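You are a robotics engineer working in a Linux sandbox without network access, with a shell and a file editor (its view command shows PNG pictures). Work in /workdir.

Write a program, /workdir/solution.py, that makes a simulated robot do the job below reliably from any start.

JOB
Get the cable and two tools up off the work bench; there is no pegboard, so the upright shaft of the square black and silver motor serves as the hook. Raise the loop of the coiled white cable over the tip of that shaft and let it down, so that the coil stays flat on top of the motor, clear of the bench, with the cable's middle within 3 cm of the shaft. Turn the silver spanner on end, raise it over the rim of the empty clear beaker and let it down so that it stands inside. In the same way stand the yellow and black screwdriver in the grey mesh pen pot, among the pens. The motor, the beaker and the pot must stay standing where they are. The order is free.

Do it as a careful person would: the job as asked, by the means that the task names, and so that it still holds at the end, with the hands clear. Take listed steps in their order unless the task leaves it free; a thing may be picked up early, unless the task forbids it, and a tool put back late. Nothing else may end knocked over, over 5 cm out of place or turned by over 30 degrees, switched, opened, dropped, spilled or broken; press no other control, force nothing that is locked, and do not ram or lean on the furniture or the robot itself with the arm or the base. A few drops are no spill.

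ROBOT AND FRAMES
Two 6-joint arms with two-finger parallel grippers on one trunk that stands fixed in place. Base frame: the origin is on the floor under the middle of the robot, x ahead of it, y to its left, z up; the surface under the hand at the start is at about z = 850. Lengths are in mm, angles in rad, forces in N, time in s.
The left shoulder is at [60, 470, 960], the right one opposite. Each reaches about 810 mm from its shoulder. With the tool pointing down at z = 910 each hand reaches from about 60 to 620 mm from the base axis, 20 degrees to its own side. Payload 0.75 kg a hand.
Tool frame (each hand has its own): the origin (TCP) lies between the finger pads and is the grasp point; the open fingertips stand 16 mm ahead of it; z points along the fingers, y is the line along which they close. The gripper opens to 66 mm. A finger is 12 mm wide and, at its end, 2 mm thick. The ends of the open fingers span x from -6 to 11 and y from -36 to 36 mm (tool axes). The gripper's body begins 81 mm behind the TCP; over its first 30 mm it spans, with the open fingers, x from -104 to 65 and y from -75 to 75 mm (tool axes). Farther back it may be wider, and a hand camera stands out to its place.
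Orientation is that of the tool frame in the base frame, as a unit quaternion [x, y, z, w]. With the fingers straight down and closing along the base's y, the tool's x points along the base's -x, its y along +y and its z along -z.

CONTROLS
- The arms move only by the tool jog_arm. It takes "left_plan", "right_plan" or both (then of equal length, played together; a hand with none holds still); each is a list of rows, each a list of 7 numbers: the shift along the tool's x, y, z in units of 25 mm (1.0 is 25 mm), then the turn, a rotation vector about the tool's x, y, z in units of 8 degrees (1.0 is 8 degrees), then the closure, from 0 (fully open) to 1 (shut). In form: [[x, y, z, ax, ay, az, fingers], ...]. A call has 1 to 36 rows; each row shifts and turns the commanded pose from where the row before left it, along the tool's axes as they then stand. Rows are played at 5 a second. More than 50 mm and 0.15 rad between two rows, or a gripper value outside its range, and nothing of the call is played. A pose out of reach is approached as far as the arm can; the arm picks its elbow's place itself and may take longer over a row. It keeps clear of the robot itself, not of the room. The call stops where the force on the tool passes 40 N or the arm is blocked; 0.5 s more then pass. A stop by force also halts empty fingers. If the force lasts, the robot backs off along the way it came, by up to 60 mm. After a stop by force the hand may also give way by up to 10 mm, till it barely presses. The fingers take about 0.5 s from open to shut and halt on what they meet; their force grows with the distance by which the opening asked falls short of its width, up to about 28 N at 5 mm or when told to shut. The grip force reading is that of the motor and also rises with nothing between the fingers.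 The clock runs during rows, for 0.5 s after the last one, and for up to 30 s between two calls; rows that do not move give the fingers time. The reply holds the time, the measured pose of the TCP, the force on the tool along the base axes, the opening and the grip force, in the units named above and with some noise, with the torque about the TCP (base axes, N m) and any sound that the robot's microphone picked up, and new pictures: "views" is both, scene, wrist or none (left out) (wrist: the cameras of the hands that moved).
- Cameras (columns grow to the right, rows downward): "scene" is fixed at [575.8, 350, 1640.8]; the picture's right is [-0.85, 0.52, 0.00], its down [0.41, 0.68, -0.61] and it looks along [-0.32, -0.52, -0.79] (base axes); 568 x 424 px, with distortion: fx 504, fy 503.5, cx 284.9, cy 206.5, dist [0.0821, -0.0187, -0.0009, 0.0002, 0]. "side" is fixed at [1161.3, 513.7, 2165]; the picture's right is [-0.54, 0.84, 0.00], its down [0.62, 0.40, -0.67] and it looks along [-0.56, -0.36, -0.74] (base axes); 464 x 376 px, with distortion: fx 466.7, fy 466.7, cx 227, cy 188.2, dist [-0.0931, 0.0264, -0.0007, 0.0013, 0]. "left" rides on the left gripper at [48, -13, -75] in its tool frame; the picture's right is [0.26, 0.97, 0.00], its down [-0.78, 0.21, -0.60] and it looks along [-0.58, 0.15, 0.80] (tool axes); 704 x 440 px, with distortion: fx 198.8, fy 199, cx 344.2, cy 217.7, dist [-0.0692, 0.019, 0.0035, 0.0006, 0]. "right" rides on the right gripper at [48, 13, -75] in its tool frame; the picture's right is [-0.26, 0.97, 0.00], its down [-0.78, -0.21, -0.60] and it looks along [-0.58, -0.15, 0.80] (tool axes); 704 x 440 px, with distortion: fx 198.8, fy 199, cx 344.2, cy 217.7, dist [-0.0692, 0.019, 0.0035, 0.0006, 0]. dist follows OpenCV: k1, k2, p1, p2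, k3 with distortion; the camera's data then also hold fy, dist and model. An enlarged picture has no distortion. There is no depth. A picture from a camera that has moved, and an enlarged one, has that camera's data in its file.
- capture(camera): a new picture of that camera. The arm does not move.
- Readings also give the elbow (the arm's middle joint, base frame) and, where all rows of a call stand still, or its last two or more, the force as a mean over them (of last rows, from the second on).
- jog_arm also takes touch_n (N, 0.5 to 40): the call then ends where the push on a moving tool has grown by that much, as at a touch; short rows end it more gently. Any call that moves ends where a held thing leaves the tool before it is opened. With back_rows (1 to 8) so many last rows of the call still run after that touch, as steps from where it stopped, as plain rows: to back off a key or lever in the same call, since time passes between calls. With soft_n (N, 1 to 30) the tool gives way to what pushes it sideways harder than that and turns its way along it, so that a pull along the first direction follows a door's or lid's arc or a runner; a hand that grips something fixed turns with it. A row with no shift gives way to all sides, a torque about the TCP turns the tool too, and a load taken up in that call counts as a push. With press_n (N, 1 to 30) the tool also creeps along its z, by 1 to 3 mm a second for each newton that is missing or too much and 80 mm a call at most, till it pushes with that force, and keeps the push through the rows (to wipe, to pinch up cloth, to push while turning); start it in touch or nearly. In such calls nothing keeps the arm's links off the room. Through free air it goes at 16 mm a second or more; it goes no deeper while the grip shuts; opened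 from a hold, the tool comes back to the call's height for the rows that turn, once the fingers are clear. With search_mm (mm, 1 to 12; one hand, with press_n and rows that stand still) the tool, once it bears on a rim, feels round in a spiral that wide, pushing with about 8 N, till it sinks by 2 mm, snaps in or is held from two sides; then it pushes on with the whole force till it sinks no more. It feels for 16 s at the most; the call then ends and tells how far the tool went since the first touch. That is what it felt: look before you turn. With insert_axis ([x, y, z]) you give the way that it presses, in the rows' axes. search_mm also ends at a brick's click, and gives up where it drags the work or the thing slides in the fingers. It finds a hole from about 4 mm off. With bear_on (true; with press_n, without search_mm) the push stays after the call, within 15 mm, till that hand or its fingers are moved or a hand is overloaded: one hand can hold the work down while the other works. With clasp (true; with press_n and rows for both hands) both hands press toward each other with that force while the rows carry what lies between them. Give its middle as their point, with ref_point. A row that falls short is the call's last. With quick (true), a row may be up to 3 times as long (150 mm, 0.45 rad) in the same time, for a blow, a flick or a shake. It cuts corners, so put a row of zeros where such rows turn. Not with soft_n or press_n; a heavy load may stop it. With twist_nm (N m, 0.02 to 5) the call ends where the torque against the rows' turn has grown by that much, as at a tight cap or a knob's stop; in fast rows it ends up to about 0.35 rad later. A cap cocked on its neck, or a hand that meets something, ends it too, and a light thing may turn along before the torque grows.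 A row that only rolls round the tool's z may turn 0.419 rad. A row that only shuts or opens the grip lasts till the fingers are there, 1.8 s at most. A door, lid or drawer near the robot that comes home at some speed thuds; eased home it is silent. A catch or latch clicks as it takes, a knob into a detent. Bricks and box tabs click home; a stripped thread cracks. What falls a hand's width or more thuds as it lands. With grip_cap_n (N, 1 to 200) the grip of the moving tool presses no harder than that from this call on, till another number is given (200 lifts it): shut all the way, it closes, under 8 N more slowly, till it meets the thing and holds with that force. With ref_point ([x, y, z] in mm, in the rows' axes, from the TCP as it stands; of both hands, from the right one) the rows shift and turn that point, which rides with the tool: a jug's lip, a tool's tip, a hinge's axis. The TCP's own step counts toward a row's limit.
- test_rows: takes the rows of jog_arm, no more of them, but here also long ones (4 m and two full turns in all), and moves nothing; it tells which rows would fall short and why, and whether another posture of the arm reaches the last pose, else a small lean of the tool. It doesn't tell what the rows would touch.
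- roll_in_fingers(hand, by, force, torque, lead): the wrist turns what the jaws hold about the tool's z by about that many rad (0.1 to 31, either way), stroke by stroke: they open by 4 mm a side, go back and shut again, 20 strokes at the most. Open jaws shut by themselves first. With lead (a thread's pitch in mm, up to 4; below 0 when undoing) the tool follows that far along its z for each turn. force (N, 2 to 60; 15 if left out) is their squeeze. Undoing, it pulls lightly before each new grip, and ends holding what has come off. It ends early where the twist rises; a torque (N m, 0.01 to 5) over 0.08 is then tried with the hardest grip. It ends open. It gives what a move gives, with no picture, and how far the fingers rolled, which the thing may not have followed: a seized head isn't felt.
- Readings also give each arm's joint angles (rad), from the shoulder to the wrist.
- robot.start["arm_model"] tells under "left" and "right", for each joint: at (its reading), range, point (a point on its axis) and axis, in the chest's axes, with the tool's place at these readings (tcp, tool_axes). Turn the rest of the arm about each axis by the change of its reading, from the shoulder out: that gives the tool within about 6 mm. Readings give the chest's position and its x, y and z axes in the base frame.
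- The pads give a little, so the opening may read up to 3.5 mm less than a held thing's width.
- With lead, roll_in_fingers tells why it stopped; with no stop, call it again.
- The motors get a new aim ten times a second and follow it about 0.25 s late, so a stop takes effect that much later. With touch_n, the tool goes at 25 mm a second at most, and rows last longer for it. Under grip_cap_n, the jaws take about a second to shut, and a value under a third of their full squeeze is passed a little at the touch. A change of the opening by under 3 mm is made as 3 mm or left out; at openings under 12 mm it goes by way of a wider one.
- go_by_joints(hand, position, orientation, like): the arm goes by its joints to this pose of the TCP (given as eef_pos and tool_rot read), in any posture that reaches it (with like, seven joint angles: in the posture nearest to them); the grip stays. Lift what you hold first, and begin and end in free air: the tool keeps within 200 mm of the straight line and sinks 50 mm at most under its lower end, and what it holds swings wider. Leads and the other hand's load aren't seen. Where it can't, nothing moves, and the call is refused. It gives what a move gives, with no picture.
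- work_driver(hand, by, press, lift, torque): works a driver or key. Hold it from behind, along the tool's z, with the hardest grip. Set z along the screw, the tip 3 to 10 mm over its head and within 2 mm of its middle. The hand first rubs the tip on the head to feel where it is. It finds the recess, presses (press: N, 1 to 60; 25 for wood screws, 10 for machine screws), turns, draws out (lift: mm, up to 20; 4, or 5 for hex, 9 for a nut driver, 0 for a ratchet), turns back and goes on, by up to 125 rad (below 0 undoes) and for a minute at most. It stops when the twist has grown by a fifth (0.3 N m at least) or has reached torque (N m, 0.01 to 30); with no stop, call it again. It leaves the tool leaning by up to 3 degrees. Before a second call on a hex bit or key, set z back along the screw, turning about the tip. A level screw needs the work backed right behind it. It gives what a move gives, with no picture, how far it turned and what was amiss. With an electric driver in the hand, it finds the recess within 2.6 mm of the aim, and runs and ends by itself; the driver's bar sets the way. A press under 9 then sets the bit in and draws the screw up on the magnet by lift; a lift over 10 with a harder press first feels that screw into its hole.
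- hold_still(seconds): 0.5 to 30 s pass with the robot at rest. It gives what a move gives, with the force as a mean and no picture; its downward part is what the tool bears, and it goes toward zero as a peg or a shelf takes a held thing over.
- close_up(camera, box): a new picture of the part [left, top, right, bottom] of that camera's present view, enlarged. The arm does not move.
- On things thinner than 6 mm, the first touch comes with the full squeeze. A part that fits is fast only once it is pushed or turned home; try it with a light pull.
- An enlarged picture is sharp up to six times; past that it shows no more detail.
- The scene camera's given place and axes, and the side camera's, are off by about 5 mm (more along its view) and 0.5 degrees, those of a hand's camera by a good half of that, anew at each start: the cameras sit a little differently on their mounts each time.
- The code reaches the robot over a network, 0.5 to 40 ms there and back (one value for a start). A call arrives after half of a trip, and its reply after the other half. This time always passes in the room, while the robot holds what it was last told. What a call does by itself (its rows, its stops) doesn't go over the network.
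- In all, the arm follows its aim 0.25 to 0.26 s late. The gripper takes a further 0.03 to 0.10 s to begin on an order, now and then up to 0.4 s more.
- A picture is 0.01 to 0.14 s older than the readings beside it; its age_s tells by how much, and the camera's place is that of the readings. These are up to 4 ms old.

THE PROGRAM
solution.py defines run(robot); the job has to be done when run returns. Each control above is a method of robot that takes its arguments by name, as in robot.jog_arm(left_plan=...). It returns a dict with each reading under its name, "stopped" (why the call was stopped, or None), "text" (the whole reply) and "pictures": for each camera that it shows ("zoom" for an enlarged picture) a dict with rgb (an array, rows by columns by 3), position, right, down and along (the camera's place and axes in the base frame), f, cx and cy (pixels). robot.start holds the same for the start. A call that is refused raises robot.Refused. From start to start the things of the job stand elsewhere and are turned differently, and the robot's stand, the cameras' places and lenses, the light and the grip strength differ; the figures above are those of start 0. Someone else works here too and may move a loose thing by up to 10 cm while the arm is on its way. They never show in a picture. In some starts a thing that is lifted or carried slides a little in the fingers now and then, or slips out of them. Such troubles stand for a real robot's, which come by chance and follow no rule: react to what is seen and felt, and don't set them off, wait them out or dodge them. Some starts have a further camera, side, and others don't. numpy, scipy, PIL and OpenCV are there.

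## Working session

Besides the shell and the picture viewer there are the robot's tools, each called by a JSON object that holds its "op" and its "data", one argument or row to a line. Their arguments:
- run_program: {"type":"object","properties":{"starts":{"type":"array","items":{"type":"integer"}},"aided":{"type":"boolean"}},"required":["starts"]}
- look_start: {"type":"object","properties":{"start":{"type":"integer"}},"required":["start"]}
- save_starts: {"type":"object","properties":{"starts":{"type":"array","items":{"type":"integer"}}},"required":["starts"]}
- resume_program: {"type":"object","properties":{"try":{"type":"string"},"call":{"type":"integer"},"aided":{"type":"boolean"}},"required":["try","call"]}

Start 0 reads:
time: 0.0
left_eef_pos: [281.7, 68.6, 1056.0]
left_tool_rot: [0.001, 1.0, 0.006, -0.003]
left_contact_force: [0.2, 0.5, 0.7]
left_torque: [0.01, 0.01, 0.04]
left_gripper_width: 66.1
left_gripper_force: 0.0
left_joint angles: [1.066, 0.368, 0.0, 1.079, 0.0, 1.709, 1.065]
left_elbow: [138.9, 326.7, 1218.1]
right_eef_pos: [305.1, -181.1, 1088.7]
right_tool_rot: [0.0, 1.0, -0.004, -0.004]
right_contact_force: [0.6, -0.1, 0.4]
right_torque: [-0.04, -0.01, -0.01]
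right_gripper_width: 66.1
right_gripper_force: 0.1
right_joint angles: [0.867, 0.079, 0.0, 1.379, 0.0, 1.695, 0.867]
right_elbow: [113.0, -407.0, 1254.0]
chest position: [-0.1, 0.1, 960.1]
chest axes: [[1.0, 0.0, 0.0], [0.0, 1.0, 0.0], [0.0, 0.0, 1.0]]
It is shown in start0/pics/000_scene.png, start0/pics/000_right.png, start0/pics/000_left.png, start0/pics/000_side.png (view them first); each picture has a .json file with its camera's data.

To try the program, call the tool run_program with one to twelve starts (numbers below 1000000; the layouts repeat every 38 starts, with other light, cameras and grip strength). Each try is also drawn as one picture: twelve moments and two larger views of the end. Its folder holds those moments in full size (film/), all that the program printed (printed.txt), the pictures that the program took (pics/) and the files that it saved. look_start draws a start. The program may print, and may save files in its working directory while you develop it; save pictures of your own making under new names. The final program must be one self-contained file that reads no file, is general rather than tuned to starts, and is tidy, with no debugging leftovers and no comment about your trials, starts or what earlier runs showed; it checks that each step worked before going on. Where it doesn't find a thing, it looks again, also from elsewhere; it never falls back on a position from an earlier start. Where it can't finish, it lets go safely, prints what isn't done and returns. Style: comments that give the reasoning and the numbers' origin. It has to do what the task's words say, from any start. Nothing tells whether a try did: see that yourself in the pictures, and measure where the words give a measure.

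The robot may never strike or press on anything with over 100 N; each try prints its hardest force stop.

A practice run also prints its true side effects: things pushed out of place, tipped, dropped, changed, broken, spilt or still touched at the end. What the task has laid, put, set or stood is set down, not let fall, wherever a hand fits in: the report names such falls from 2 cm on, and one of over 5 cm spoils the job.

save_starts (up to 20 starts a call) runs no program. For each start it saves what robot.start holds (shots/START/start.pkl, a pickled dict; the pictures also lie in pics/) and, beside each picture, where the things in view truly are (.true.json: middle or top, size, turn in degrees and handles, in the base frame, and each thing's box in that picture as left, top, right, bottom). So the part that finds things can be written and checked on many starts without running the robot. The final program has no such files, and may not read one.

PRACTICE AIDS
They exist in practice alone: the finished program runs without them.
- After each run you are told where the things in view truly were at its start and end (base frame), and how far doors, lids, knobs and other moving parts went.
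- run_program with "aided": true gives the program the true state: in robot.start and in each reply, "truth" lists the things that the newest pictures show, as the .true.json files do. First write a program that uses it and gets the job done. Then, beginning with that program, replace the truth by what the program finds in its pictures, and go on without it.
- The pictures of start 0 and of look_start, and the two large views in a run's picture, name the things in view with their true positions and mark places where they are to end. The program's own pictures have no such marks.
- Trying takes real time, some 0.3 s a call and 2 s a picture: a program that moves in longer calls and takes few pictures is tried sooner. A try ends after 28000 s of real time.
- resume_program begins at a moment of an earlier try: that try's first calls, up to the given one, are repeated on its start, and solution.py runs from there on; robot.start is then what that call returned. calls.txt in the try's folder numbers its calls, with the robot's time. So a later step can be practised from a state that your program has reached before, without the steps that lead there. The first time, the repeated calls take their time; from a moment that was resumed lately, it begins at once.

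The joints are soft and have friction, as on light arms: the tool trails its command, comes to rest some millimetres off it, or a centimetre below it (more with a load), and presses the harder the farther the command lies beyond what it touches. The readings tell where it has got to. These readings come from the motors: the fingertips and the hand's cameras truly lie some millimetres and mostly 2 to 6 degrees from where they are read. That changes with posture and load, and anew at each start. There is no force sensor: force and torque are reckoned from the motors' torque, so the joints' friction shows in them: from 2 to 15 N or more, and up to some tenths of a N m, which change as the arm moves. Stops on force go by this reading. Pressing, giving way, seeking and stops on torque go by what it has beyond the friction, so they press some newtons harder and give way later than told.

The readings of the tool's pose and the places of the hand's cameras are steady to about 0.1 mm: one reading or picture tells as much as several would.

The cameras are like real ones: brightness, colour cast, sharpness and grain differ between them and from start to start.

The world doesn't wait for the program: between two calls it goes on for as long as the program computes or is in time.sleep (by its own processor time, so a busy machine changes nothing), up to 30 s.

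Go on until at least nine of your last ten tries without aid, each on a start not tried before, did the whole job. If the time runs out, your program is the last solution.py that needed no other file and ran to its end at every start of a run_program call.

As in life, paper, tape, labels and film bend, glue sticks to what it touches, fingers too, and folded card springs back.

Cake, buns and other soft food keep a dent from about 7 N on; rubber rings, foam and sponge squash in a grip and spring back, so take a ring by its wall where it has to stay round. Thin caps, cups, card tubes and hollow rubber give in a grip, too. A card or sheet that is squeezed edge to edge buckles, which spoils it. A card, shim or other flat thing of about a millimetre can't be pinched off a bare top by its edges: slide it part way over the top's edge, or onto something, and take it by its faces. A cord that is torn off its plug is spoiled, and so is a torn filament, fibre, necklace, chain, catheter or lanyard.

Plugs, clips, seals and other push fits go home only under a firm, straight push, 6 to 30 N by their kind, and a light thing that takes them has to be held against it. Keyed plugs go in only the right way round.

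```bash
cd /workdir; ls -laR . | head -50; nproc; free -g; python3 -c "import cv2, scipy, numpy; print(cv2.__version__, scipy.__version__, numpy.__version__)"; pip list 2>/dev/null
```

```text
.:
total 16
drwxr-xr-x  4 agent agent 4096 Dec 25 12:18 .
drwxr-xr-x 22 root  root  4096 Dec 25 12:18 ..
drwxr-xr-x  2 agent agent 4096 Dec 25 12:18 pics
drwxr-xr-x  3 agent agent 4096 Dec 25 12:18 start0

./pics:
total 8
drwxr-xr-x 2 agent agent 4096 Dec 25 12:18 .
drwxr-xr-x 4 agent agent 4096 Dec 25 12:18 ..

./start0:
total 12
drwxr-xr-x 3 agent agent 4096 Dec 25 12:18 .
drwxr-xr-x 4 agent agent 4096 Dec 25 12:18 ..
drwxr-xr-x 2 agent agent 4096 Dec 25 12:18 pics

./start0/pics:
total 1436
drwxr-xr-x 2 agent agent   4096 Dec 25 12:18 .
drwxr-xr-x 3 agent agent   4096 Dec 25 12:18 ..
-rw-r--r-- 1 agent agent    272 Jan  1  1970 000_left.json
-rw-r--r-- 1 agent agent 372956 Jan  1  1970 000_left.png
-rw-r--r-- 1 agent agent    271 Jan  1  1970 000_right.json
-rw-r--r-- 1 agent agent 456151 Jan  1  1970 000_right.png
-rw-r--r-- 1 agent agent    273 Jan  1  1970 000_scene.json
-rw-r--r-- 1 agent agent 363061 Jan  1  1970 000_scene.png
-rw-r--r-- 1 agent agent    276 Jan  1  1970 000_side.json
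-rw-r--r-- 1 agent agent 245622 Jan  1  1970 000_side.png
2
               total        used        free      shared  buff/cache   available
Mem:               3           0           3           0           0           3
Swap:              0           0           0
4.12.0 1.16.1 2.3.5
```

View /workdir/start0/pics/000_scene.png

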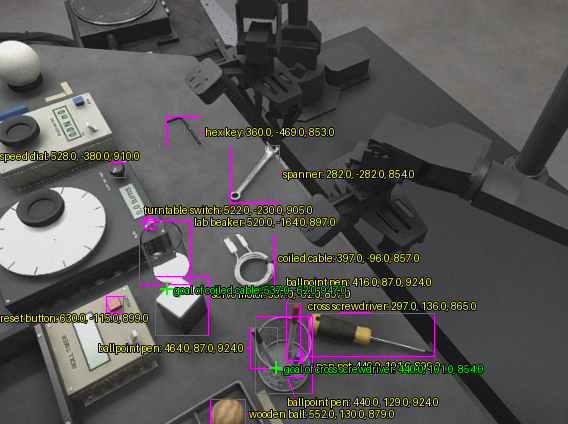

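View /workdir/start0/pics/000_right.png

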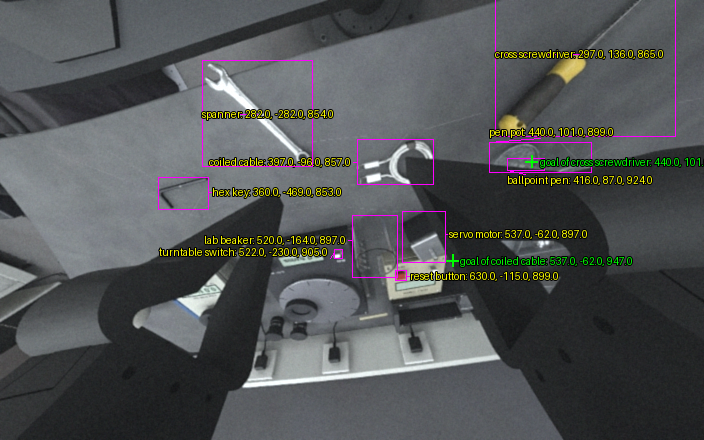

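View /workdir/start0/pics/000_left.png

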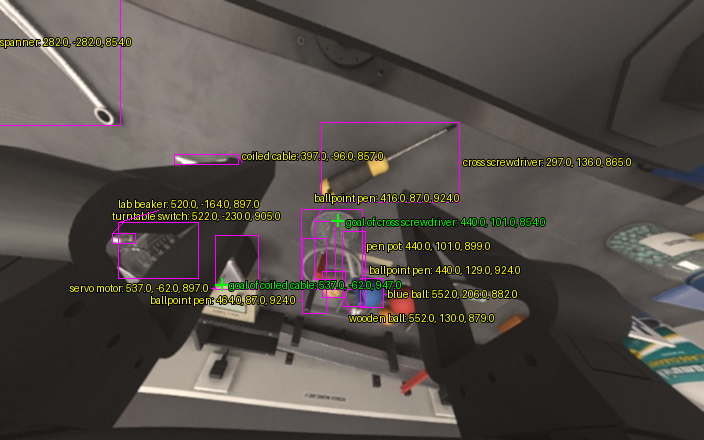

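View /workdir/start0/pics/000_side.png

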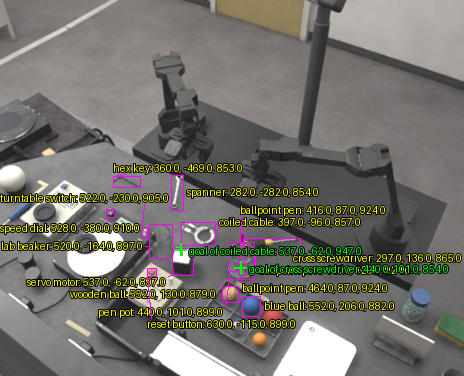

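{"op": "save_starts", "data": {
  "starts": [0,1,2,3,4,5,6,7,8,9,10,11,12,13,14,15,16,17,18,19]
}}

```text
shots/0: start.pkl, pics/000_scene.true.json, pics/000_right.true.json, pics/000_left.true.json, pics/000_side.true.json
shots/1: start.pkl, pics/000_scene.true.json, pics/000_right.true.json, pics/000_left.true.json, pics/000_side.true.json
shots/2: start.pkl, pics/000_scene.true.json, pics/000_right.true.json, pics/000_left.true.json, pics/000_side.true.json
shots/3: start.pkl, pics/000_scene.true.json, pics/000_right.true.json, pics/000_left.true.json, pics/000_side.true.json
shots/4: start.pkl, pics/000_scene.true.json, pics/000_right.true.json, pics/000_left.true.json, pics/000_side.true.json
shots/5: start.pkl, pics/000_scene.true.json, pics/000_right.true.json, pics/000_left.true.json, pics/000_side.true.json
shots/6: start.pkl, pics/000_scene.true.json, pics/000_right.true.json, pics/000_left.true.json, pics/000_side.true.json
shots/7: start.pkl, pics/000_scene.true.json, pics/000_right.true.json, pics/000_left.true.json, pics/000_side.true.json
shots/8: start.pkl, pics/000_scene.true.json, pics/000_right.true.json, pics/000_left.true.json, pics/000_side.true.json
shots/9: start.pkl, pics/000_scene.true.json, pics/000_right.true.json, pics/000_left.true.json, pics/000_side.true.json
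shots/10: start.pkl, pics/000_scene.true.json, pics/000_right.true.json, pics/000_left.true.json, pics/000_side.true.json
shots/11: start.pkl, pics/000_scene.true.json, pics/000_right.true.json, pics/000_left.true.json, pics/000_side.true.json
shots/12: start.pkl, pics/000_scene.true.json, pics/000_right.true.json, pics/000_left.true.json, pics/000_side.true.json
shots/13: start.pkl, pics/000_scene.true.json, pics/000_right.true.json, pics/000_left.true.json, pics/000_side.true.json
shots/14: start.pkl, pics/000_scene.true.json, pics/000_right.true.json, pics/000_left.true.json, pics/000_side.true.json
shots/15: start.pkl, pics/000_scene.true.json, pics/000_right.true.json, pics/000_left.true.json, pics/000_side.true.json
shots/16: start.pkl, pics/000_scene.true.json, pics/000_right.true.json, pics/000_left.true.json, pics/000_side.true.json
shots/17: start.pkl, pics/000_scene.true.json, pics/000_right.true.json, pics/000_left.true.json, pics/000_side.true.json
shots/18: start.pkl, pics/000_scene.true.json, pics/000_right.true.json, pics/000_left.true.json, pics/000_side.true.json
shots/19: start.pkl, pics/000_scene.true.json, pics/000_right.true.json, pics/000_left.true.json, pics/000_side.true.json
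```

{"op": "save_starts", "data": {
  "starts": [20,21,22,23,24,25,26,27,28,29,30,31,32,33,34,35,36,37,38,39]
}}

```text
shots/20: start.pkl, pics/000_scene.true.json, pics/000_right.true.json, pics/000_left.true.json, pics/000_side.true.json
shots/21: start.pkl, pics/000_scene.true.json, pics/000_right.true.json, pics/000_left.true.json, pics/000_side.true.json
shots/22: start.pkl, pics/000_scene.true.json, pics/000_right.true.json, pics/000_left.true.json, pics/000_side.true.json
shots/23: start.pkl, pics/000_scene.true.json, pics/000_right.true.json, pics/000_left.true.json, pics/000_side.true.json
shots/24: start.pkl, pics/000_scene.true.json, pics/000_right.true.json, pics/000_left.true.json, pics/000_side.true.json
shots/25: start.pkl, pics/000_scene.true.json, pics/000_right.true.json, pics/000_left.true.json, pics/000_side.true.json
shots/26: start.pkl, pics/000_scene.true.json, pics/000_right.true.json, pics/000_left.true.json, pics/000_side.true.json
shots/27: start.pkl, pics/000_scene.true.json, pics/000_right.true.json, pics/000_left.true.json, pics/000_side.true.json
shots/28: start.pkl, pics/000_scene.true.json, pics/000_right.true.json, pics/000_left.true.json, pics/000_side.true.json
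shots/29: start.pkl, pics/000_scene.true.json, pics/000_right.true.json, pics/000_left.true.json, pics/000_side.true.json
shots/30: start.pkl, pics/000_scene.true.json, pics/000_right.true.json, pics/000_left.true.json, pics/000_side.true.json
shots/31: start.pkl, pics/000_scene.true.json, pics/000_right.true.json, pics/000_left.true.json, pics/000_side.true.json
shots/32: start.pkl, pics/000_scene.true.json, pics/000_right.true.json, pics/000_left.true.json, pics/000_side.true.json
shots/33: start.pkl, pics/000_scene.true.json, pics/000_right.true.json, pics/000_left.true.json, pics/000_side.true.json
shots/34: start.pkl, pics/000_scene.true.json, pics/000_right.true.json, pics/000_left.true.json, pics/000_side.true.json
shots/35: start.pkl, pics/000_scene.true.json, pics/000_right.true.json, pics/000_left.true.json, pics/000_side.true.json
shots/36: start.pkl, pics/000_scene.true.json, pics/000_right.true.json, pics/000_left.true.json, pics/000_side.true.json
shots/37: start.pkl, pics/000_scene.true.json, pics/000_right.true.json, pics/000_left.true.json, pics/000_side.true.json
shots/38: start.pkl, pics/000_scene.true.json, pics/000_right.true.json, pics/000_left.true.json, pics/000_side.true.json
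shots/39: start.pkl, pics/000_scene.true.json, pics/000_right.true.json, pics/000_left.true.json, pics/000_side.true.json
```

```bash
cd /workdir; cat shots/0/pics/000_scene.true.json; echo; python3 -c "
import pickle,numpy as np
d=pickle.load(open('shots/0/start.pkl','rb'))
for k,v in d.items():
    if k=='pictures':
        for c,p in v.items(): print(c,{a:(b if a!='rgb' else b.shape) for a,b in p.items()})
    else: print(k,':',v)
"; python3 -c "
import pkgutil; print([m.name for m in pkgutil.iter_modules() if 'site-packages' in str(m.module_finder)])"
```

```text
{"time_s": 0.0, "things": [{"name": "coiled cable", "centre": [397.0, -96.0, 857.0], "size": [112.0, 69.0, 14.0], "yaw": -90.0, "tilt": 0, "foot_top_z": [850.0, 864.0], "box": [223, 233, 274, 287]}, {"name": "servo motor", "centre": [537.0, -62.0, 897.0], "size": [56.0, 56.0, 94.0], "yaw": 23.0, "tilt": 0, "foot_top_z": [850.0, 944.0], "box": [155, 276, 208, 335]}, {"name": "spanner", "centre": [282.0, -282.0, 854.0], "size": [174.0, 30.0, 9.0], "yaw": -150.0, "tilt": 1, "foot_top_z": [848.0, 859.0], "handles": [[281.0, -282.0, 854.0]], "box": [230, 145, 279, 202]}, {"name": "cross screwdriver", "centre": [297.0, 136.0, 865.0], "size": [204.0, 34.0, 31.0], "yaw": 136.0, "tilt": 0, "foot_top_z": [850.0, 881.0], "handles": [[337.0, 96.0, 865.0]], "box": [308, 313, 434, 356]}, {"name": "pen pot", "top": [440.0, 101.0, 854.0], "size": [55.0, 55.0], "yaw": -90.0}, {"name": "ballpoint pen", "centre": [416.0, 87.0, 924.0], "size": [10.0, 9.0, 140.0], "yaw": -90.0, "tilt": 10, "foot_top_z": [854.0, 994.0], "box": [286, 303, 300, 360]}, {"name": "ballpoint pen", "centre": [440.0, 129.0, 924.0], "size": [10.0, 9.0, 140.0], "yaw": -90.0, "tilt": 11, "foot_top_z": [854.0, 993.0], "box": [287, 351, 302, 376]}, {"name":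 "ballpoint pen", "centre": [464.0, 87.0, 924.0], "size": [10.0, 9.0, 140.0], "yaw": -90.0, "tilt": 10, "foot_top_z": [854.0, 994.0], "box": [250, 327, 277, 368]}, {"name": "pen pot", "centre": [440.0, 101.0, 899.0], "size": [80.0, 80.0, 98.0], "yaw": -90.0, "tilt": 0, "foot_top_z": [850.0, 948.0], "box": [255, 316, 312, 393]}, {"name": "turntable switch", "centre": [522.0, -230.0, 905.0], "handles": [[520.0, -230.0, 911.0]], "moves": "turns", "axis": [0.0, 1.0, 0.0], "pivot": [527.0, -230.0, 895.0], "now": -25.0, "shut_open": [-25.0, 25.0], "box": [144, 218, 154, 228]}, {"name": "lab beaker", "centre": [520.0, -164.0, 897.0], "size": [75.0, 71.0, 95.0], "yaw": 48.0, "tilt": 0, "foot_top_z": [850.0, 945.0], "box": [139, 220, 190, 284]}, {"name": "wooden ball", "centre": [552.0, 130.0, 879.0], "size": [50.0, 50.0, 50.0], "yaw": -90.0, "tilt": 0, "foot_top_z": [854.0, 904.0], "box": [210, 399, 245, 427]}, {"name": "blue ball", "centre": [552.0, 206.0, 882.0], "size": [56.0, 56.0, 56.0], "yaw": -90.0, "tilt": 0, "foot_top_z": [854.0, 910.0]}, {"name": "speed dial", "centre": [528.0, -380.0, 910.0], "handles": [[528.0, -380.0, 914.0]], "moves": "turns", "axis": [0.0, 0.0, -1.0], "pivot": [528.0, -380.0, 896.0], "now": -50.0, "shut_open": [-50.0, 50.0], "box": [109, 162, 125, 177]}, {"name": "reset button", "centre": [630.0, -115.0, 899.0], "handles": [[630.0, -115.0, 903.0]], "moves": "slides", "axis": [0.0, 0.0, -1.0], "now": -0.0, "shut_open": [0.0, 4.0], "box": [106, 296, 123, 312]}, {"name": "hex key", "centre": [360.0, -469.0, 853.0], "size": [105.0, 40.0, 6.0], "yaw": -90.0, "tilt": 0, "foot_top_z": [850.0, 856.0], "handles": [[343.0, -458.0, 853.0]], "box": [166, 116, 201, 145]}]}
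stopped : None
text : time: 0.0
left_eef_pos: [281.7, 68.6, 1056.0]
left_tool_rot: [0.001, 1.0, 0.006, -0.003]
left_contact_force: [0.2, 0.5, 0.7]
left_torque: [0.01, 0.01, 0.04]
left_gripper_width: 66.1
left_gripper_force: 0.0
left_joint angles: [1.066, 0.368, 0.0, 1.079, 0.0, 1.709, 1.065]
left_elbow: [138.9, 326.7, 1218.1]
right_eef_pos: [305.1, -181.1, 1088.7]
right_tool_rot: [0.0, 1.0, -0.004, -0.004]
right_contact_force: [0.6, -0.1, 0.4]
right_torque: [-0.04, -0.01, -0.01]
right_gripper_width: 66.1
right_gripper_force: 0.1
right_joint angles: [0.867, 0.079, 0.0, 1.379, 0.0, 1.695, 0.867]
right_elbow: [113.0, -407.0, 1254.0]
chest position: [-0.1, 0.1, 960.1]
chest axes: [[1.0, 0.0, 0.0], [0.0, 1.0, 0.0], [0.0, 0.0, 1.0]]
time : 0.0
left_eef_pos : [281.7, 68.6, 1056.0]
left_tool_rot : [0.001, 1.0, 0.006, -0.003]
left_contact_force : [0.2, 0.5, 0.7]
left_torque : [0.01, 0.01, 0.04]
left_gripper_width : 66.1
left_gripper_force : 0.0
left_joint angles : [1.066, 0.368, 0.0, 1.079, 0.0, 1.709, 1.065]
left_elbow : [138.9, 326.7, 1218.1]
right_eef_pos : [305.1, -181.1, 1088.7]
right_tool_rot : [0.0, 1.0, -0.004, -0.004]
right_contact_force : [0.6, -0.1, 0.4]
right_torque : [-0.04, -0.01, -0.01]
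right_gripper_width : 66.1
right_gripper_force : 0.1
right_joint angles : [0.867, 0.079, 0.0, 1.379, 0.0, 1.695, 0.867]
right_elbow : [113.0, -407.0, 1254.0]
chest position : [-0.1, 0.1, 960.1]
chest axes : [[1.0, 0.0, 0.0], [0.0, 1.0, 0.0], [0.0, 0.0, 1.0]]
scene {'position': array([ 575.8,  350. , 1640.8]), 'right': array([-0.8537,  0.5208,  0.    ]), 'down': array([ 0.4125,  0.6761, -0.6106]), 'along': array([-0.318 , -0.5212, -0.792 ]), 'f': 504.0, 'cx': 284.9, 'cy': 206.5, 'fy': 503.5, 'dist': array([ 0.0821, -0.0187, -0.0009,  0.0002,  0.    ]), 'model': 'radial', 'age_s': 0.114, 'rgb': (424, 568, 3)}
right {'position': array([ 257.6, -166.8, 1163.7]), 'right': array([ 0.2551,  0.9669, -0.009 ]), 'down': array([ 0.7791, -0.2   ,  0.594 ]), 'along': array([ 0.5726, -0.1585, -0.8044]), 'f': 198.8, 'cx': 344.2, 'cy': 217.7, 'fy': 199.0, 'dist': array([-0.0692,  0.019 ,  0.0035,  0.0006,  0.    ]), 'model': 'radial', 'age_s': 0.105, 'rgb': (440, 704, 3)}
left {'position': array([ 233.3,   55.1, 1131.3]), 'right': array([-0.2554,  0.9668,  0.0129]), 'down': array([0.7787, 0.1978, 0.5954]), 'along': array([ 0.5731,  0.1621, -0.8033]), 'f': 198.8, 'cx': 344.2, 'cy': 217.7, 'fy': 199.0, 'dist': array([-0.0692,  0.019 ,  0.0035,  0.0006,  0.    ]), 'model': 'radial', 'age_s': 0.097, 'rgb': (440, 704, 3)}
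side {'position': array([1161.3,  513.7, 2165. ]), 'right': array([-0.5438,  0.8392,  0.    ]), 'down': array([ 0.6225,  0.4034, -0.6707]), 'along': array([-0.5628, -0.3647, -0.7418]), 'f': 466.7, 'cx': 227.0, 'cy': 188.2, 'fy': 466.7, 'dist': array([-0.0931,  0.0264, -0.0007,  0.0013,  0.    ]), 'model': 'radial', 'age_s': 0.114, 'rgb': (376, 464, 3)}
arm_model : {'left': {'at': [1.0664, 0.36792, 0.0, 1.07809, 0.00035, 1.70868, 1.06413], 'range': [[-3.05433, 3.05433], [-1.81514, 1.22173], [0.0, 0.0], [0.03491, 3.10669], [-3.05433, 3.05433], [-1.8326, 2.19911], [-3.05433, 3.05433]], 'point': [[60.0, 470.0, -48.1], [60.0, 470.0, 0.0], [60.0, 470.0, 0.0], [139.0, 326.9, 258.5], [234.9, 153.2, 283.4], [282.9, 66.3, 295.8], [282.2, 67.5, 191.1]], 'axis': [[0.0, 0.0, -1.0], [0.8754, 0.4834, 0.0], [0.0, 0.0, 0.0], [0.8754, 0.4834, 0.0], [-0.4796, 0.8686, -0.1244], [0.8754, 0.4833, -0.0003], [0.0066, -0.0114, 0.9999]], 'slides': [False, False, False, False, False, False, False], 'tcp': [281.7, 68.6, 96.1], 'tool_axes': [[-1.0, 0.0014, 0.0058], [0.0015, 0.9999, 0.0114], [-0.0058, 0.0114, -0.9999]]}, 'right': {'at': [0.86795, 0.07802, 0.0, 1.37916, 0.00017, 1.69541, 0.86708], 'range': [[-3.05433, 3.05433], [-1.81514, 1.22173], [0.0, 0.0], [0.03491, 3.10669], [-3.05433, 3.05433], [-1.8326, 2.19911], [-3.05433, 3.05433]], 'point': [[60.0, -470.0, -48.0], [60.0, -470.0, 0.0], [60.0, -470.0, 0.0], [113.5, -406.9, 294.4], [241.9, -255.2, 317.1], [306.2, -179.4, 328.4], [305.4, -180.3, 223.7]], 'axis': [[0.0, 0.0, 1.0], [-0.763, 0.6464, 0.0], [0.0, 0.0, 0.0], [-0.763, 0.6464, 0.0], [0.6422, 0.7581, 0.1133], [-0.763, 0.6464, 0.0002], [-0.0073, -0.0084, -0.9999]], 'slides': [False, False, False, False, False, False, False], 'tcp': [304.8, -181.1, 128.7], 'tool_axes': [[-1.0, 0.0, 0.0066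], [-0.0001, 1.0, -0.0084], [-0.0066, -0.0084, -0.9999]]}}
['OpenGL', 'PIL', 'absl', 'etils', 'fsspec', 'glfw', 'importlib_resources', 'mujoco', 'numpy', 'scipy', 'typing_extensions', 'zipp']
```

```bash
cd /workdir; mkdir -p dev tmp; cat > dev/util.py <<'E'
import pickle, json, numpy as np, cv2, glob, os
def load(s): return pickle.load(open(f'/workdir/shots/{s}/start.pkl','rb'))
def truth(s):
    T={}
    for f in sorted(glob.glob(f'/workdir/shots/{s}/pics/*.true.json')):
        for t in json.load(open(f))['things']:
            n=t['name']
            if 'top' in t: n+=' top'
            if n=='ballpoint pen':
                T.setdefault('pens',{})[tuple(t['centre'])]=t
            else: T[n]=t
    return T
def montage(ims,cols,path=None,labels=None):
    h=max(i.shape[0] for i in ims); w=max(i.shape[1] for i in ims)
    rows=(len(ims)+cols-1)//cols
    M=np.zeros((rows*h,cols*w,3),np.uint8)
    for k,i in enumerate(ims):
        if i.ndim==2: i=np.dstack([i]*3)
        i=np.ascontiguousarray(i).copy()
        if labels is not None: cv2.putText(i,str(labels[k]),(3,14),cv2.FONT_HERSHEY_SIMPLEX,0.5,(0,255,0),1)
        M[k//cols*h:k//cols*h+i.shape[0],k%cols*w:k%cols*w+i.shape[1]]=i
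    if path: cv2.imwrite(path,M[:,:,::-1])
    return M
E
cd dev; python3 -c "
from util import *
for s in range(40):
    T=truth(s); d=load(s)
    def f(n):
        t=T.get(n)
        return '%4d %4d %4d y%4d'%(*t['centre'],t['yaw']) if t else '      none         '
    print('%2d'%s,'|'.join(f(n) for n in ['coiled cable','servo motor','spanner','lab beaker','cross screwdriver','pen pot']),len(T.get('pens',[])),'side' in d['pictures'])
for s in range(40):
    T=truth(s); d=load(s)
    print(s,[T[n]['size'] for n in ['coiled cable','servo motor','spanner','lab beaker','cross screwdriver','pen pot'] if n in T], d['pictures']['scene']['position'], d['pictures']['scene']['rgb'].shape[:2], d['pictures']['scene']['f'],d['pictures']['left']['f'],d['pictures']['left']['rgb'].shape[:2])
montage([load(s)['pictures']['scene']['rgb'] for s in range(12)],3,'../tmp/m.png',range(12))
"
```

```text
 0  397  -96  857 y -90| 537  -62  897 y  23| 282 -282  854 y-150| 520 -164  897 y  48| 297  136  865 y 136| 440  101  899 y -90 3 True
 1  264 -195  857 y -90| 450  -93  897 y-174| 312 -408  854 y 135| 436 -424  897 y  96| 282  143  865 y -74| 422   82  899 y -92 3 True
 2  386   88  857 y -90| 410  -33  897 y-134| 363 -218  854 y  79| 534 -166  897 y -95| 348  276  865 y-131| 494  149  899 y 110 3 True
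 3  311    1  857 y -90| 455  -15  897 y 112| 405 -193  854 y 172| 384 -295  897 y-117| 321  330  865 y -77| 313  117  899 y  87 3 True
 4  321  -82  857 y -90| 416  -63  897 y-176| 367 -288  854 y-128| 496 -343  897 y -72| 420  138  865 y-141| 531  -54  899 y  98 3 True
 5  337    4  857 y -90| 355 -112  897 y   1| 275 -165  854 y-104| 406 -210  897 y-106| 257  230  865 y -92| 353  186  899 y   0 3 True
 6  252  -47  857 y -90| 425 -121  897 y -48| 276 -224  854 y  84| 400 -278  897 y  -3| 305  217  865 y 110| 346   45  899 y  92 3 True
 7  349   42  857 y -90| 451  -55  897 y  36| 264 -344  854 y -93| 414 -234  897 y -24| 266  195  865 y -97| 415  174  899 y-144 3 True
 8  261   73  857 y -90| 417   35  897 y -58| 398  -97  854 y   5| 412 -225  897 y-159| 330  226  865 y -90| 421  206  899 y  52 3 True
 9  294 -100  857 y -90| 462  -34  897 y -62| 294 -378  854 y 170| 416 -190  897 y   2| 298  189  865 y -66| 457   81  899 y -70 3 True
10  251  -50  857 y -90| 479 -109  897 y -80| 304 -268  854 y -95| 388 -205  897 y -84| 280  304  865 y-124| 378   98  899 y  -9 3 True
11  295  -26  857 y -90| 520  -77  897 y -57| 347 -155  854 y 176| 482 -232  897 y  13| 406  318  865 y-126| 483  114  899 y -74 3 True
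12  247  -74  857 y -90| 345 -101  897 y-142| 333 -312  854 y -88| 438 -233  897 y-124| 312  211  865 y -30| 390   43  899 y-135 3 True
13  383  -86  857 y -90| 498    6  897 y  51| 263 -219  854 y 101| 453 -227  897 y  -7| 338  313  865 y   7| 414  217  899 y  61 3 True
14  292   12  857 y -90| 550   59  897 y  22| 291 -158  854 y 166| 459 -158  897 y 141| 289  219  865 y  95| 425  245  899 y-174 3 True
15  374 -152  857 y -90| 539 -179  897 y  19| 296 -190  854 y  94| 395 -377  897 y   4| 416  258  865 y 168| 489  -46  899 y -71 3 True
16  414  -55  857 y -90| 509  -15  897 y -18| 354 -214  854 y -76| 494 -220  897 y  69| 312  303  865 y  88| 415  110  899 y 152 3 True
17  327   19  857 y -90| 489  -64  897 y -68| 341 -223  854 y 103| 457 -330  897 y  42| 430  319  865 y-137| 407  146  899 y-147 3 True
18  350   14  857 y -90| 429 -143  897 y  39| 317 -205  854 y  91| 431 -328  897 y-138| 332  172  865 y 172| 440   57  899 y -90 3 True
19  326   82  857 y -90| 419  -61  897 y-139| 264 -194  854 y -66| 414 -321  897 y-123| 310  224  865 y -27| 449   69  899 y 164 3 True
20  248  -17  857 y -90| 448  -68  897 y -83| 287 -201  854 y 102| 424 -193  897 y -81| 326  207  865 y  20| 387   45  899 y -69 3 True
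21  262  -55  857 y -90| 379 -215  897 y  44| 377 -284  854 y-180| 460 -471  897 y  59| 409  151  865 y  86| 431  -20  899 y  67 3 True
22  348  -60  857 y -90| 533   21  897 y  82| 281 -264  854 y  30| 476 -168  897 y 120| 358  333  865 y -88| 350   72  899 y -44 3 True
23  319    0  857 y -90| 416  -72  897 y  43| 274 -292  854 y 111| 383 -346  897 y  93| 308  333  865 y-107| 426  207  899 y 121 3 True
24  250   32  857 y -90| 338 -103  897 y-137| 306 -260  854 y  94| 410 -291  897 y 101| 412  196  865 y -91| 367   32  899 y 169 3 True
25  266 -166  857 y -90| 367 -128  897 y 107| 290 -353  854 y-152| 358 -225  897 y 102| 345  195  865 y -82| 514  -52  899 y -92 3 True
26  290  -78  857 y -90| 516  -38  897 y  85| 316 -291  854 y -88| 409 -218  897 y-162| 309  114  865 y-108| 435  103  899 y -95 3 True
27  316   29  857 y -90| 558  -24  897 y  -9| 424 -209  854 y  96| 499 -314  897 y -85| 395  150  865 y -98| 510  170  899 y -37 3 True
28  252   -6  857 y -90| 500 -141  897 y 152| 249 -312  854 y  85| 407 -246  897 y 100| 325  178  865 y -17| 355  -65  899 y  11 3 True
29  339  128  857 y -90| 530  -89  897 y-131| 298 -114  854 y  98| 452 -320  897 y -60| 338  332  865 y   7| 440  216  899 y -92 3 True
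30  470 -169  857 y -90| 558 -197  897 y -39| 350 -302  854 y-176| 409 -429  897 y 153| 384  111  865 y -10| 423  -24  899 y -70 3 True
31  468  -77  857 y -90| 571  -23  897 y 131| 376 -242  854 y  69| 503 -291  897 y  34| 364  247  865 y 136| 370   99  899 y  70 3 True
32  293  -15  857 y -90| 402 -121  897 y  36| 307 -223  854 y  97| 398 -276  897 y -82| 304  196  865 y 176| 417    9  899 y   2 3 True
33  401   43  857 y -90| 453 -123  897 y-176| 276 -332  854 y -87| 384 -297  897 y  32| 257  189  865 y  89| 382  161  899 y 178 3 True
34  271  -85  857 y -90| 384  -88  897 y-176| 344 -265  854 y-114|      none         | 275  178  865 y -78| 483  -65  899 y 104 3 True
35  303  -69  857 y -90| 471  -84  897 y 147| 305 -264  854 y  88| 412 -188  897 y-144| 354  205  865 y  23| 346   49  899 y 100 3 True
36  256  -76  857 y -90| 384  -52  897 y -23| 296 -283  854 y  68| 409 -243  897 y -48| 277  242  865 y 124| 381   79  899 y -81 3 True
37  275    3  857 y -90| 355  -61  897 y  -9| 311 -213  854 y 170| 415 -374  897 y   1| 311  209  865 y 159| 452   67  899 y 142 3 True
38  397  -96  857 y -90| 537  -62  897 y  23| 282 -282  854 y-150| 520 -164  897 y  48| 297  136  865 y 136| 440  101  899 y -90 3 True
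39  264 -195  857 y -90| 450  -93  897 y-174| 312 -408  854 y 135| 436 -424  897 y  96| 282  143  865 y -74| 422   82  899 y -92 3 True
0 [[112.0, 69.0, 14.0], [56.0, 56.0, 94.0], [174.0, 30.0, 9.0], [75.0, 71.0, 95.0], [204.0, 34.0, 31.0], [80.0, 80.0, 98.0]] [ 575.8  350.  1640.8] (424, 568) 504.0 198.8 (440, 704)
1 [[112.0, 69.0, 14.0], [56.0, 56.0, 94.0], [174.0, 30.0, 9.0], [75.0, 71.0, 95.0], [204.0, 34.0, 31.0], [80.0, 80.0, 98.0]] [ 795.2 -367.5 1667.3] (424, 568) 491.9 198.8 (440, 704)
2 [[112.0, 69.0, 14.0], [56.0, 56.0, 94.0], [174.0, 30.0, 9.0], [75.0, 71.0, 95.0], [204.0, 34.0, 31.0], [80.0, 80.0, 98.0]] [ 689.5 -356.8 1667.6] (424, 568) 500.3 198.8 (440, 704)
3 [[112.0, 69.0, 14.0], [56.0, 56.0, 94.0], [174.0, 30.0, 9.0], [75.0, 71.0, 95.0], [204.0, 34.0, 31.0], [80.0, 80.0, 98.0]] [1128.5 -410.5 1797.1] (424, 568) 574.1 198.8 (440, 704)
4 [[112.0, 69.0, 14.0], [56.0, 56.0, 94.0], [174.0, 30.0, 9.0], [75.0, 71.0, 95.0], [204.0, 34.0, 31.0], [80.0, 80.0, 98.0]] [ 917.   368.5 1427.6] (424, 568) 574.1 198.8 (440, 704)
5 [[112.0, 69.0, 14.0], [56.0, 56.0, 94.0], [174.0, 30.0, 9.0], [75.0, 71.0, 95.0], [204.0, 34.0, 31.0], [80.0, 80.0, 98.0]] [ 786.4 -244.  1582.5] (424, 568) 499.3 198.8 (440, 704)
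6 [[112.0, 69.0, 14.0], [56.0, 56.0, 94.0], [174.0, 30.0, 9.0], [75.0, 71.0, 95.0], [204.0, 34.0, 31.0], [80.0, 80.0, 98.0]] [ 815.1 -341.8 1540.6] (424, 568) 508.3 198.8 (440, 704)
7 [[112.0, 69.0, 14.0], [56.0, 56.0, 94.0], [174.0, 30.0, 9.0], [75.0, 71.0, 95.0], [204.0, 34.0, 31.0], [80.0, 80.0, 98.0]] [ 727.9   50.  1722.2] (424, 568) 574.1 198.8 (440, 704)
8 [[112.0, 69.0, 14.0], [56.0, 56.0, 94.0], [174.0, 30.0, 9.0], [75.0, 71.0, 95.0], [204.0, 34.0, 31.0], [80.0, 80.0, 98.0]] [ 536.5 -529.2 1573.8] (424, 568) 462.5 198.8 (440, 704)
9 [[112.0, 69.0, 14.0], [56.0, 56.0, 94.0], [174.0, 30.0, 9.0], [75.0, 71.0, 95.0], [204.0, 34.0, 31.0], [80.0, 80.0, 98.0]] [ 483.   503.8 1627. ] (424, 568) 442.6 198.8 (440, 704)
10 [[112.0, 69.0, 14.0], [56.0, 56.0, 94.0], [174.0, 30.0, 9.0], [75.0, 71.0, 95.0], [204.0, 34.0, 31.0], [80.0, 80.0, 98.0]] [ 709.   244.6 1730.7] (424, 568) 574.1 198.8 (440, 704)
11 [[112.0, 69.0, 14.0], [56.0, 56.0, 94.0], [174.0, 30.0, 9.0], [75.0, 71.0, 95.0], [204.0, 34.0, 31.0], [80.0, 80.0, 98.0]] [ 969.1  451.8 1458. ] (424, 568) 574.1 198.8 (440, 704)
12 [[112.0, 69.0, 14.0], [56.0, 56.0, 94.0], [174.0, 30.0, 9.0], [75.0, 71.0, 95.0], [204.0, 34.0, 31.0], [80.0, 80.0, 98.0]] [ 816.4 -396.4 1536.7] (424, 568) 516.5 198.8 (440, 704)
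13 [[112.0, 69.0, 14.0], [56.0, 56.0, 94.0], [174.0, 30.0, 9.0], [75.0, 71.0, 95.0], [204.0, 34.0, 31.0], [80.0, 80.0, 98.0]] [ 714.9 -279.4 1664.4] (424, 568) 465.2 198.8 (440, 704)
14 [[112.0, 69.0, 14.0], [56.0, 56.0, 94.0], [174.0, 30.0, 9.0], [75.0, 71.0, 95.0], [204.0, 34.0, 31.0], [80.0, 80.0, 98.0]] [ 606.8 -414.7 1627.2] (424, 568) 465.5 198.8 (440, 704)
15 [[112.0, 69.0, 14.0], [56.0, 56.0, 94.0], [174.0, 30.0, 9.0], [75.0, 71.0, 95.0], [204.0, 34.0, 31.0], [80.0, 80.0, 98.0]] [1028.  -472.6 1898.4] (424, 568) 574.1 198.8 (440, 704)
16 [[112.0, 69.0, 14.0], [56.0, 56.0, 94.0], [174.0, 30.0, 9.0], [75.0, 71.0, 95.0], [204.0, 34.0, 31.0], [80.0, 80.0, 98.0]] [ 809.5  462.1 1589. ] (424, 568) 572.9 198.8 (440, 704)
17 [[112.0, 69.0, 14.0], [56.0, 56.0, 94.0], [174.0, 30.0, 9.0], [75.0, 71.0, 95.0], [204.0, 34.0, 31.0], [80.0, 80.0, 98.0]] [ 864.1  686.7 1932.3] (424, 568) 574.1 198.8 (440, 704)
18 [[112.0, 69.0, 14.0], [56.0, 56.0, 94.0], [174.0, 30.0, 9.0], [75.0, 71.0, 95.0], [204.0, 34.0, 31.0], [80.0, 80.0, 98.0]] [ 756.4  -69.9 1700.8] (424, 568) 574.1 198.8 (440, 704)
19 [[112.0, 69.0, 14.0], [56.0, 56.0, 94.0], [174.0, 30.0, 9.0], [75.0, 71.0, 95.0], [204.0, 34.0, 31.0], [80.0, 80.0, 98.0]] [ 771.9  228.8 1658. ] (424, 568) 552.9 198.8 (440, 704)
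20 [[112.0, 69.0, 14.0], [56.0, 56.0, 94.0], [174.0, 30.0, 9.0], [75.0, 71.0, 95.0], [204.0, 34.0, 31.0], [80.0, 80.0, 98.0]] [1061.4 -161.2 1802.8] (424, 568) 574.1 198.8 (440, 704)
21 [[112.0, 69.0, 14.0], [56.0, 56.0, 94.0], [174.0, 30.0, 9.0], [75.0, 71.0, 95.0], [204.0, 34.0, 31.0], [80.0, 80.0, 98.0]] [1002.8  207.5 2007.5] (424, 568) 574.1 198.8 (440, 704)
22 [[112.0, 69.0, 14.0], [56.0, 56.0, 94.0], [174.0, 30.0, 9.0], [75.0, 71.0, 95.0], [204.0, 34.0, 31.0], [80.0, 80.0, 98.0]] [ 926.1 -292.4 2008.7] (424, 568) 574.1 198.8 (440, 704)
23 [[112.0, 69.0, 14.0], [56.0, 56.0, 94.0], [174.0, 30.0, 9.0], [75.0, 71.0, 95.0], [204.0, 34.0, 31.0], [80.0, 80.0, 98.0]] [ 913.8  357.1 1549. ] (424, 568) 511.4 198.8 (440, 704)
24 [[112.0, 69.0, 14.0], [56.0, 56.0, 94.0], [174.0, 30.0, 9.0], [75.0, 71.0, 95.0], [204.0, 34.0, 31.0], [80.0, 80.0, 98.0]] [ 701.8  320.3 1637.1] (424, 568) 466.0 198.8 (440, 704)
25 [[112.0, 69.0, 14.0], [56.0, 56.0, 94.0], [174.0, 30.0, 9.0], [75.0, 71.0, 95.0], [204.0, 34.0, 31.0], [80.0, 80.0, 98.0]] [ 930.5 -172.9 1564.3] (424, 568) 546.7 198.8 (440, 704)
26 [[112.0, 69.0, 14.0], [56.0, 56.0, 94.0], [174.0, 30.0, 9.0], [75.0, 71.0, 95.0], [204.0, 34.0, 31.0], [80.0, 80.0, 98.0]] [ 686.3  449.7 1464. ] (424, 568) 544.6 198.8 (440, 704)
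27 [[112.0, 69.0, 14.0], [56.0, 56.0, 94.0], [174.0, 30.0, 9.0], [75.0, 71.0, 95.0], [204.0, 34.0, 31.0], [80.0, 80.0, 98.0]] [ 755.6  381.1 1617.1] (424, 568) 487.5 198.8 (440, 704)
28 [[112.0, 69.0, 14.0], [56.0, 56.0, 94.0], [174.0, 30.0, 9.0], [75.0, 71.0, 95.0], [204.0, 34.0, 31.0], [80.0, 80.0, 98.0]] [ 890.3  139.7 1485.8] (424, 568) 574.1 198.8 (440, 704)
29 [[112.0, 69.0, 14.0], [56.0, 56.0, 94.0], [174.0, 30.0, 9.0], [75.0, 71.0, 95.0], [204.0, 34.0, 31.0], [80.0, 80.0, 98.0]] [ 861.1  319.2 1638.3] (424, 568) 529.1 198.8 (440, 704)
30 [[112.0, 69.0, 14.0], [56.0, 56.0, 94.0], [174.0, 30.0, 9.0], [75.0, 71.0, 95.0], [204.0, 34.0, 31.0], [80.0, 80.0, 98.0]] [ 754.2  299.3 1564.6] (424, 568) 506.1 198.8 (440, 704)
31 [[112.0, 69.0, 14.0], [56.0, 56.0, 94.0], [174.0, 30.0, 9.0], [75.0, 71.0, 95.0], [204.0, 34.0, 31.0], [80.0, 80.0, 98.0]] [ 950.5  326.5 1554.6] (424, 568) 574.1 198.8 (440, 704)
32 [[112.0, 69.0, 14.0], [56.0, 56.0, 94.0], [174.0, 30.0, 9.0], [75.0, 71.0, 95.0], [204.0, 34.0, 31.0], [80.0, 80.0, 98.0]] [ 955.7 -420.  1860.3] (424, 568) 574.1 198.8 (440, 704)
33 [[112.0, 69.0, 14.0], [56.0, 56.0, 94.0], [174.0, 30.0, 9.0], [75.0, 71.0, 95.0], [204.0, 34.0, 31.0], [80.0, 80.0, 98.0]] [ 797.4  336.1 1533.1] (424, 568) 547.0 198.8 (440, 704)
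34 [[112.0, 69.0, 14.0], [56.0, 56.0, 94.0], [174.0, 30.0, 9.0], [204.0, 34.0, 31.0], [80.0, 80.0, 98.0]] [ 937.4   62.1 1597.9] (424, 568) 521.0 198.8 (440, 704)
35 [[112.0, 69.0, 14.0], [56.0, 56.0, 94.0], [174.0, 30.0, 9.0], [75.0, 71.0, 95.0], [204.0, 34.0, 31.0], [80.0, 80.0, 98.0]] [ 723.5 -234.4 1665.9] (424, 568) 537.1 198.8 (440, 704)
36 [[112.0, 69.0, 14.0], [56.0, 56.0, 94.0], [174.0, 30.0, 9.0], [75.0, 71.0, 95.0], [204.0, 34.0, 31.0], [80.0, 80.0, 98.0]] [ 773.5  376.5 1552.9] (424, 568) 574.1 198.8 (440, 704)
37 [[112.0, 69.0, 14.0], [56.0, 56.0, 94.0], [174.0, 30.0, 9.0], [75.0, 71.0, 95.0], [204.0, 34.0, 31.0], [80.0, 80.0, 98.0]] [ 687.4  460.4 1555.1] (424, 568) 536.2 198.8 (440, 704)
38 [[112.0, 69.0, 14.0], [56.0, 56.0, 94.0], [174.0, 30.0, 9.0], [75.0, 71.0, 95.0], [204.0, 34.0, 31.0], [80.0, 80.0, 98.0]] [1057.5  443.8 1711. ] (424, 568) 574.1 198.8 (440, 704)
39 [[112.0, 69.0, 14.0], [56.0, 56.0, 94.0], [174.0, 30.0, 9.0], [75.0, 71.0, 95.0], [204.0, 34.0, 31.0], [80.0, 80.0, 98.0]] [ 695.2 -596.9 1610.2] (424, 568) 421.6 198.8 (440, 704)
```

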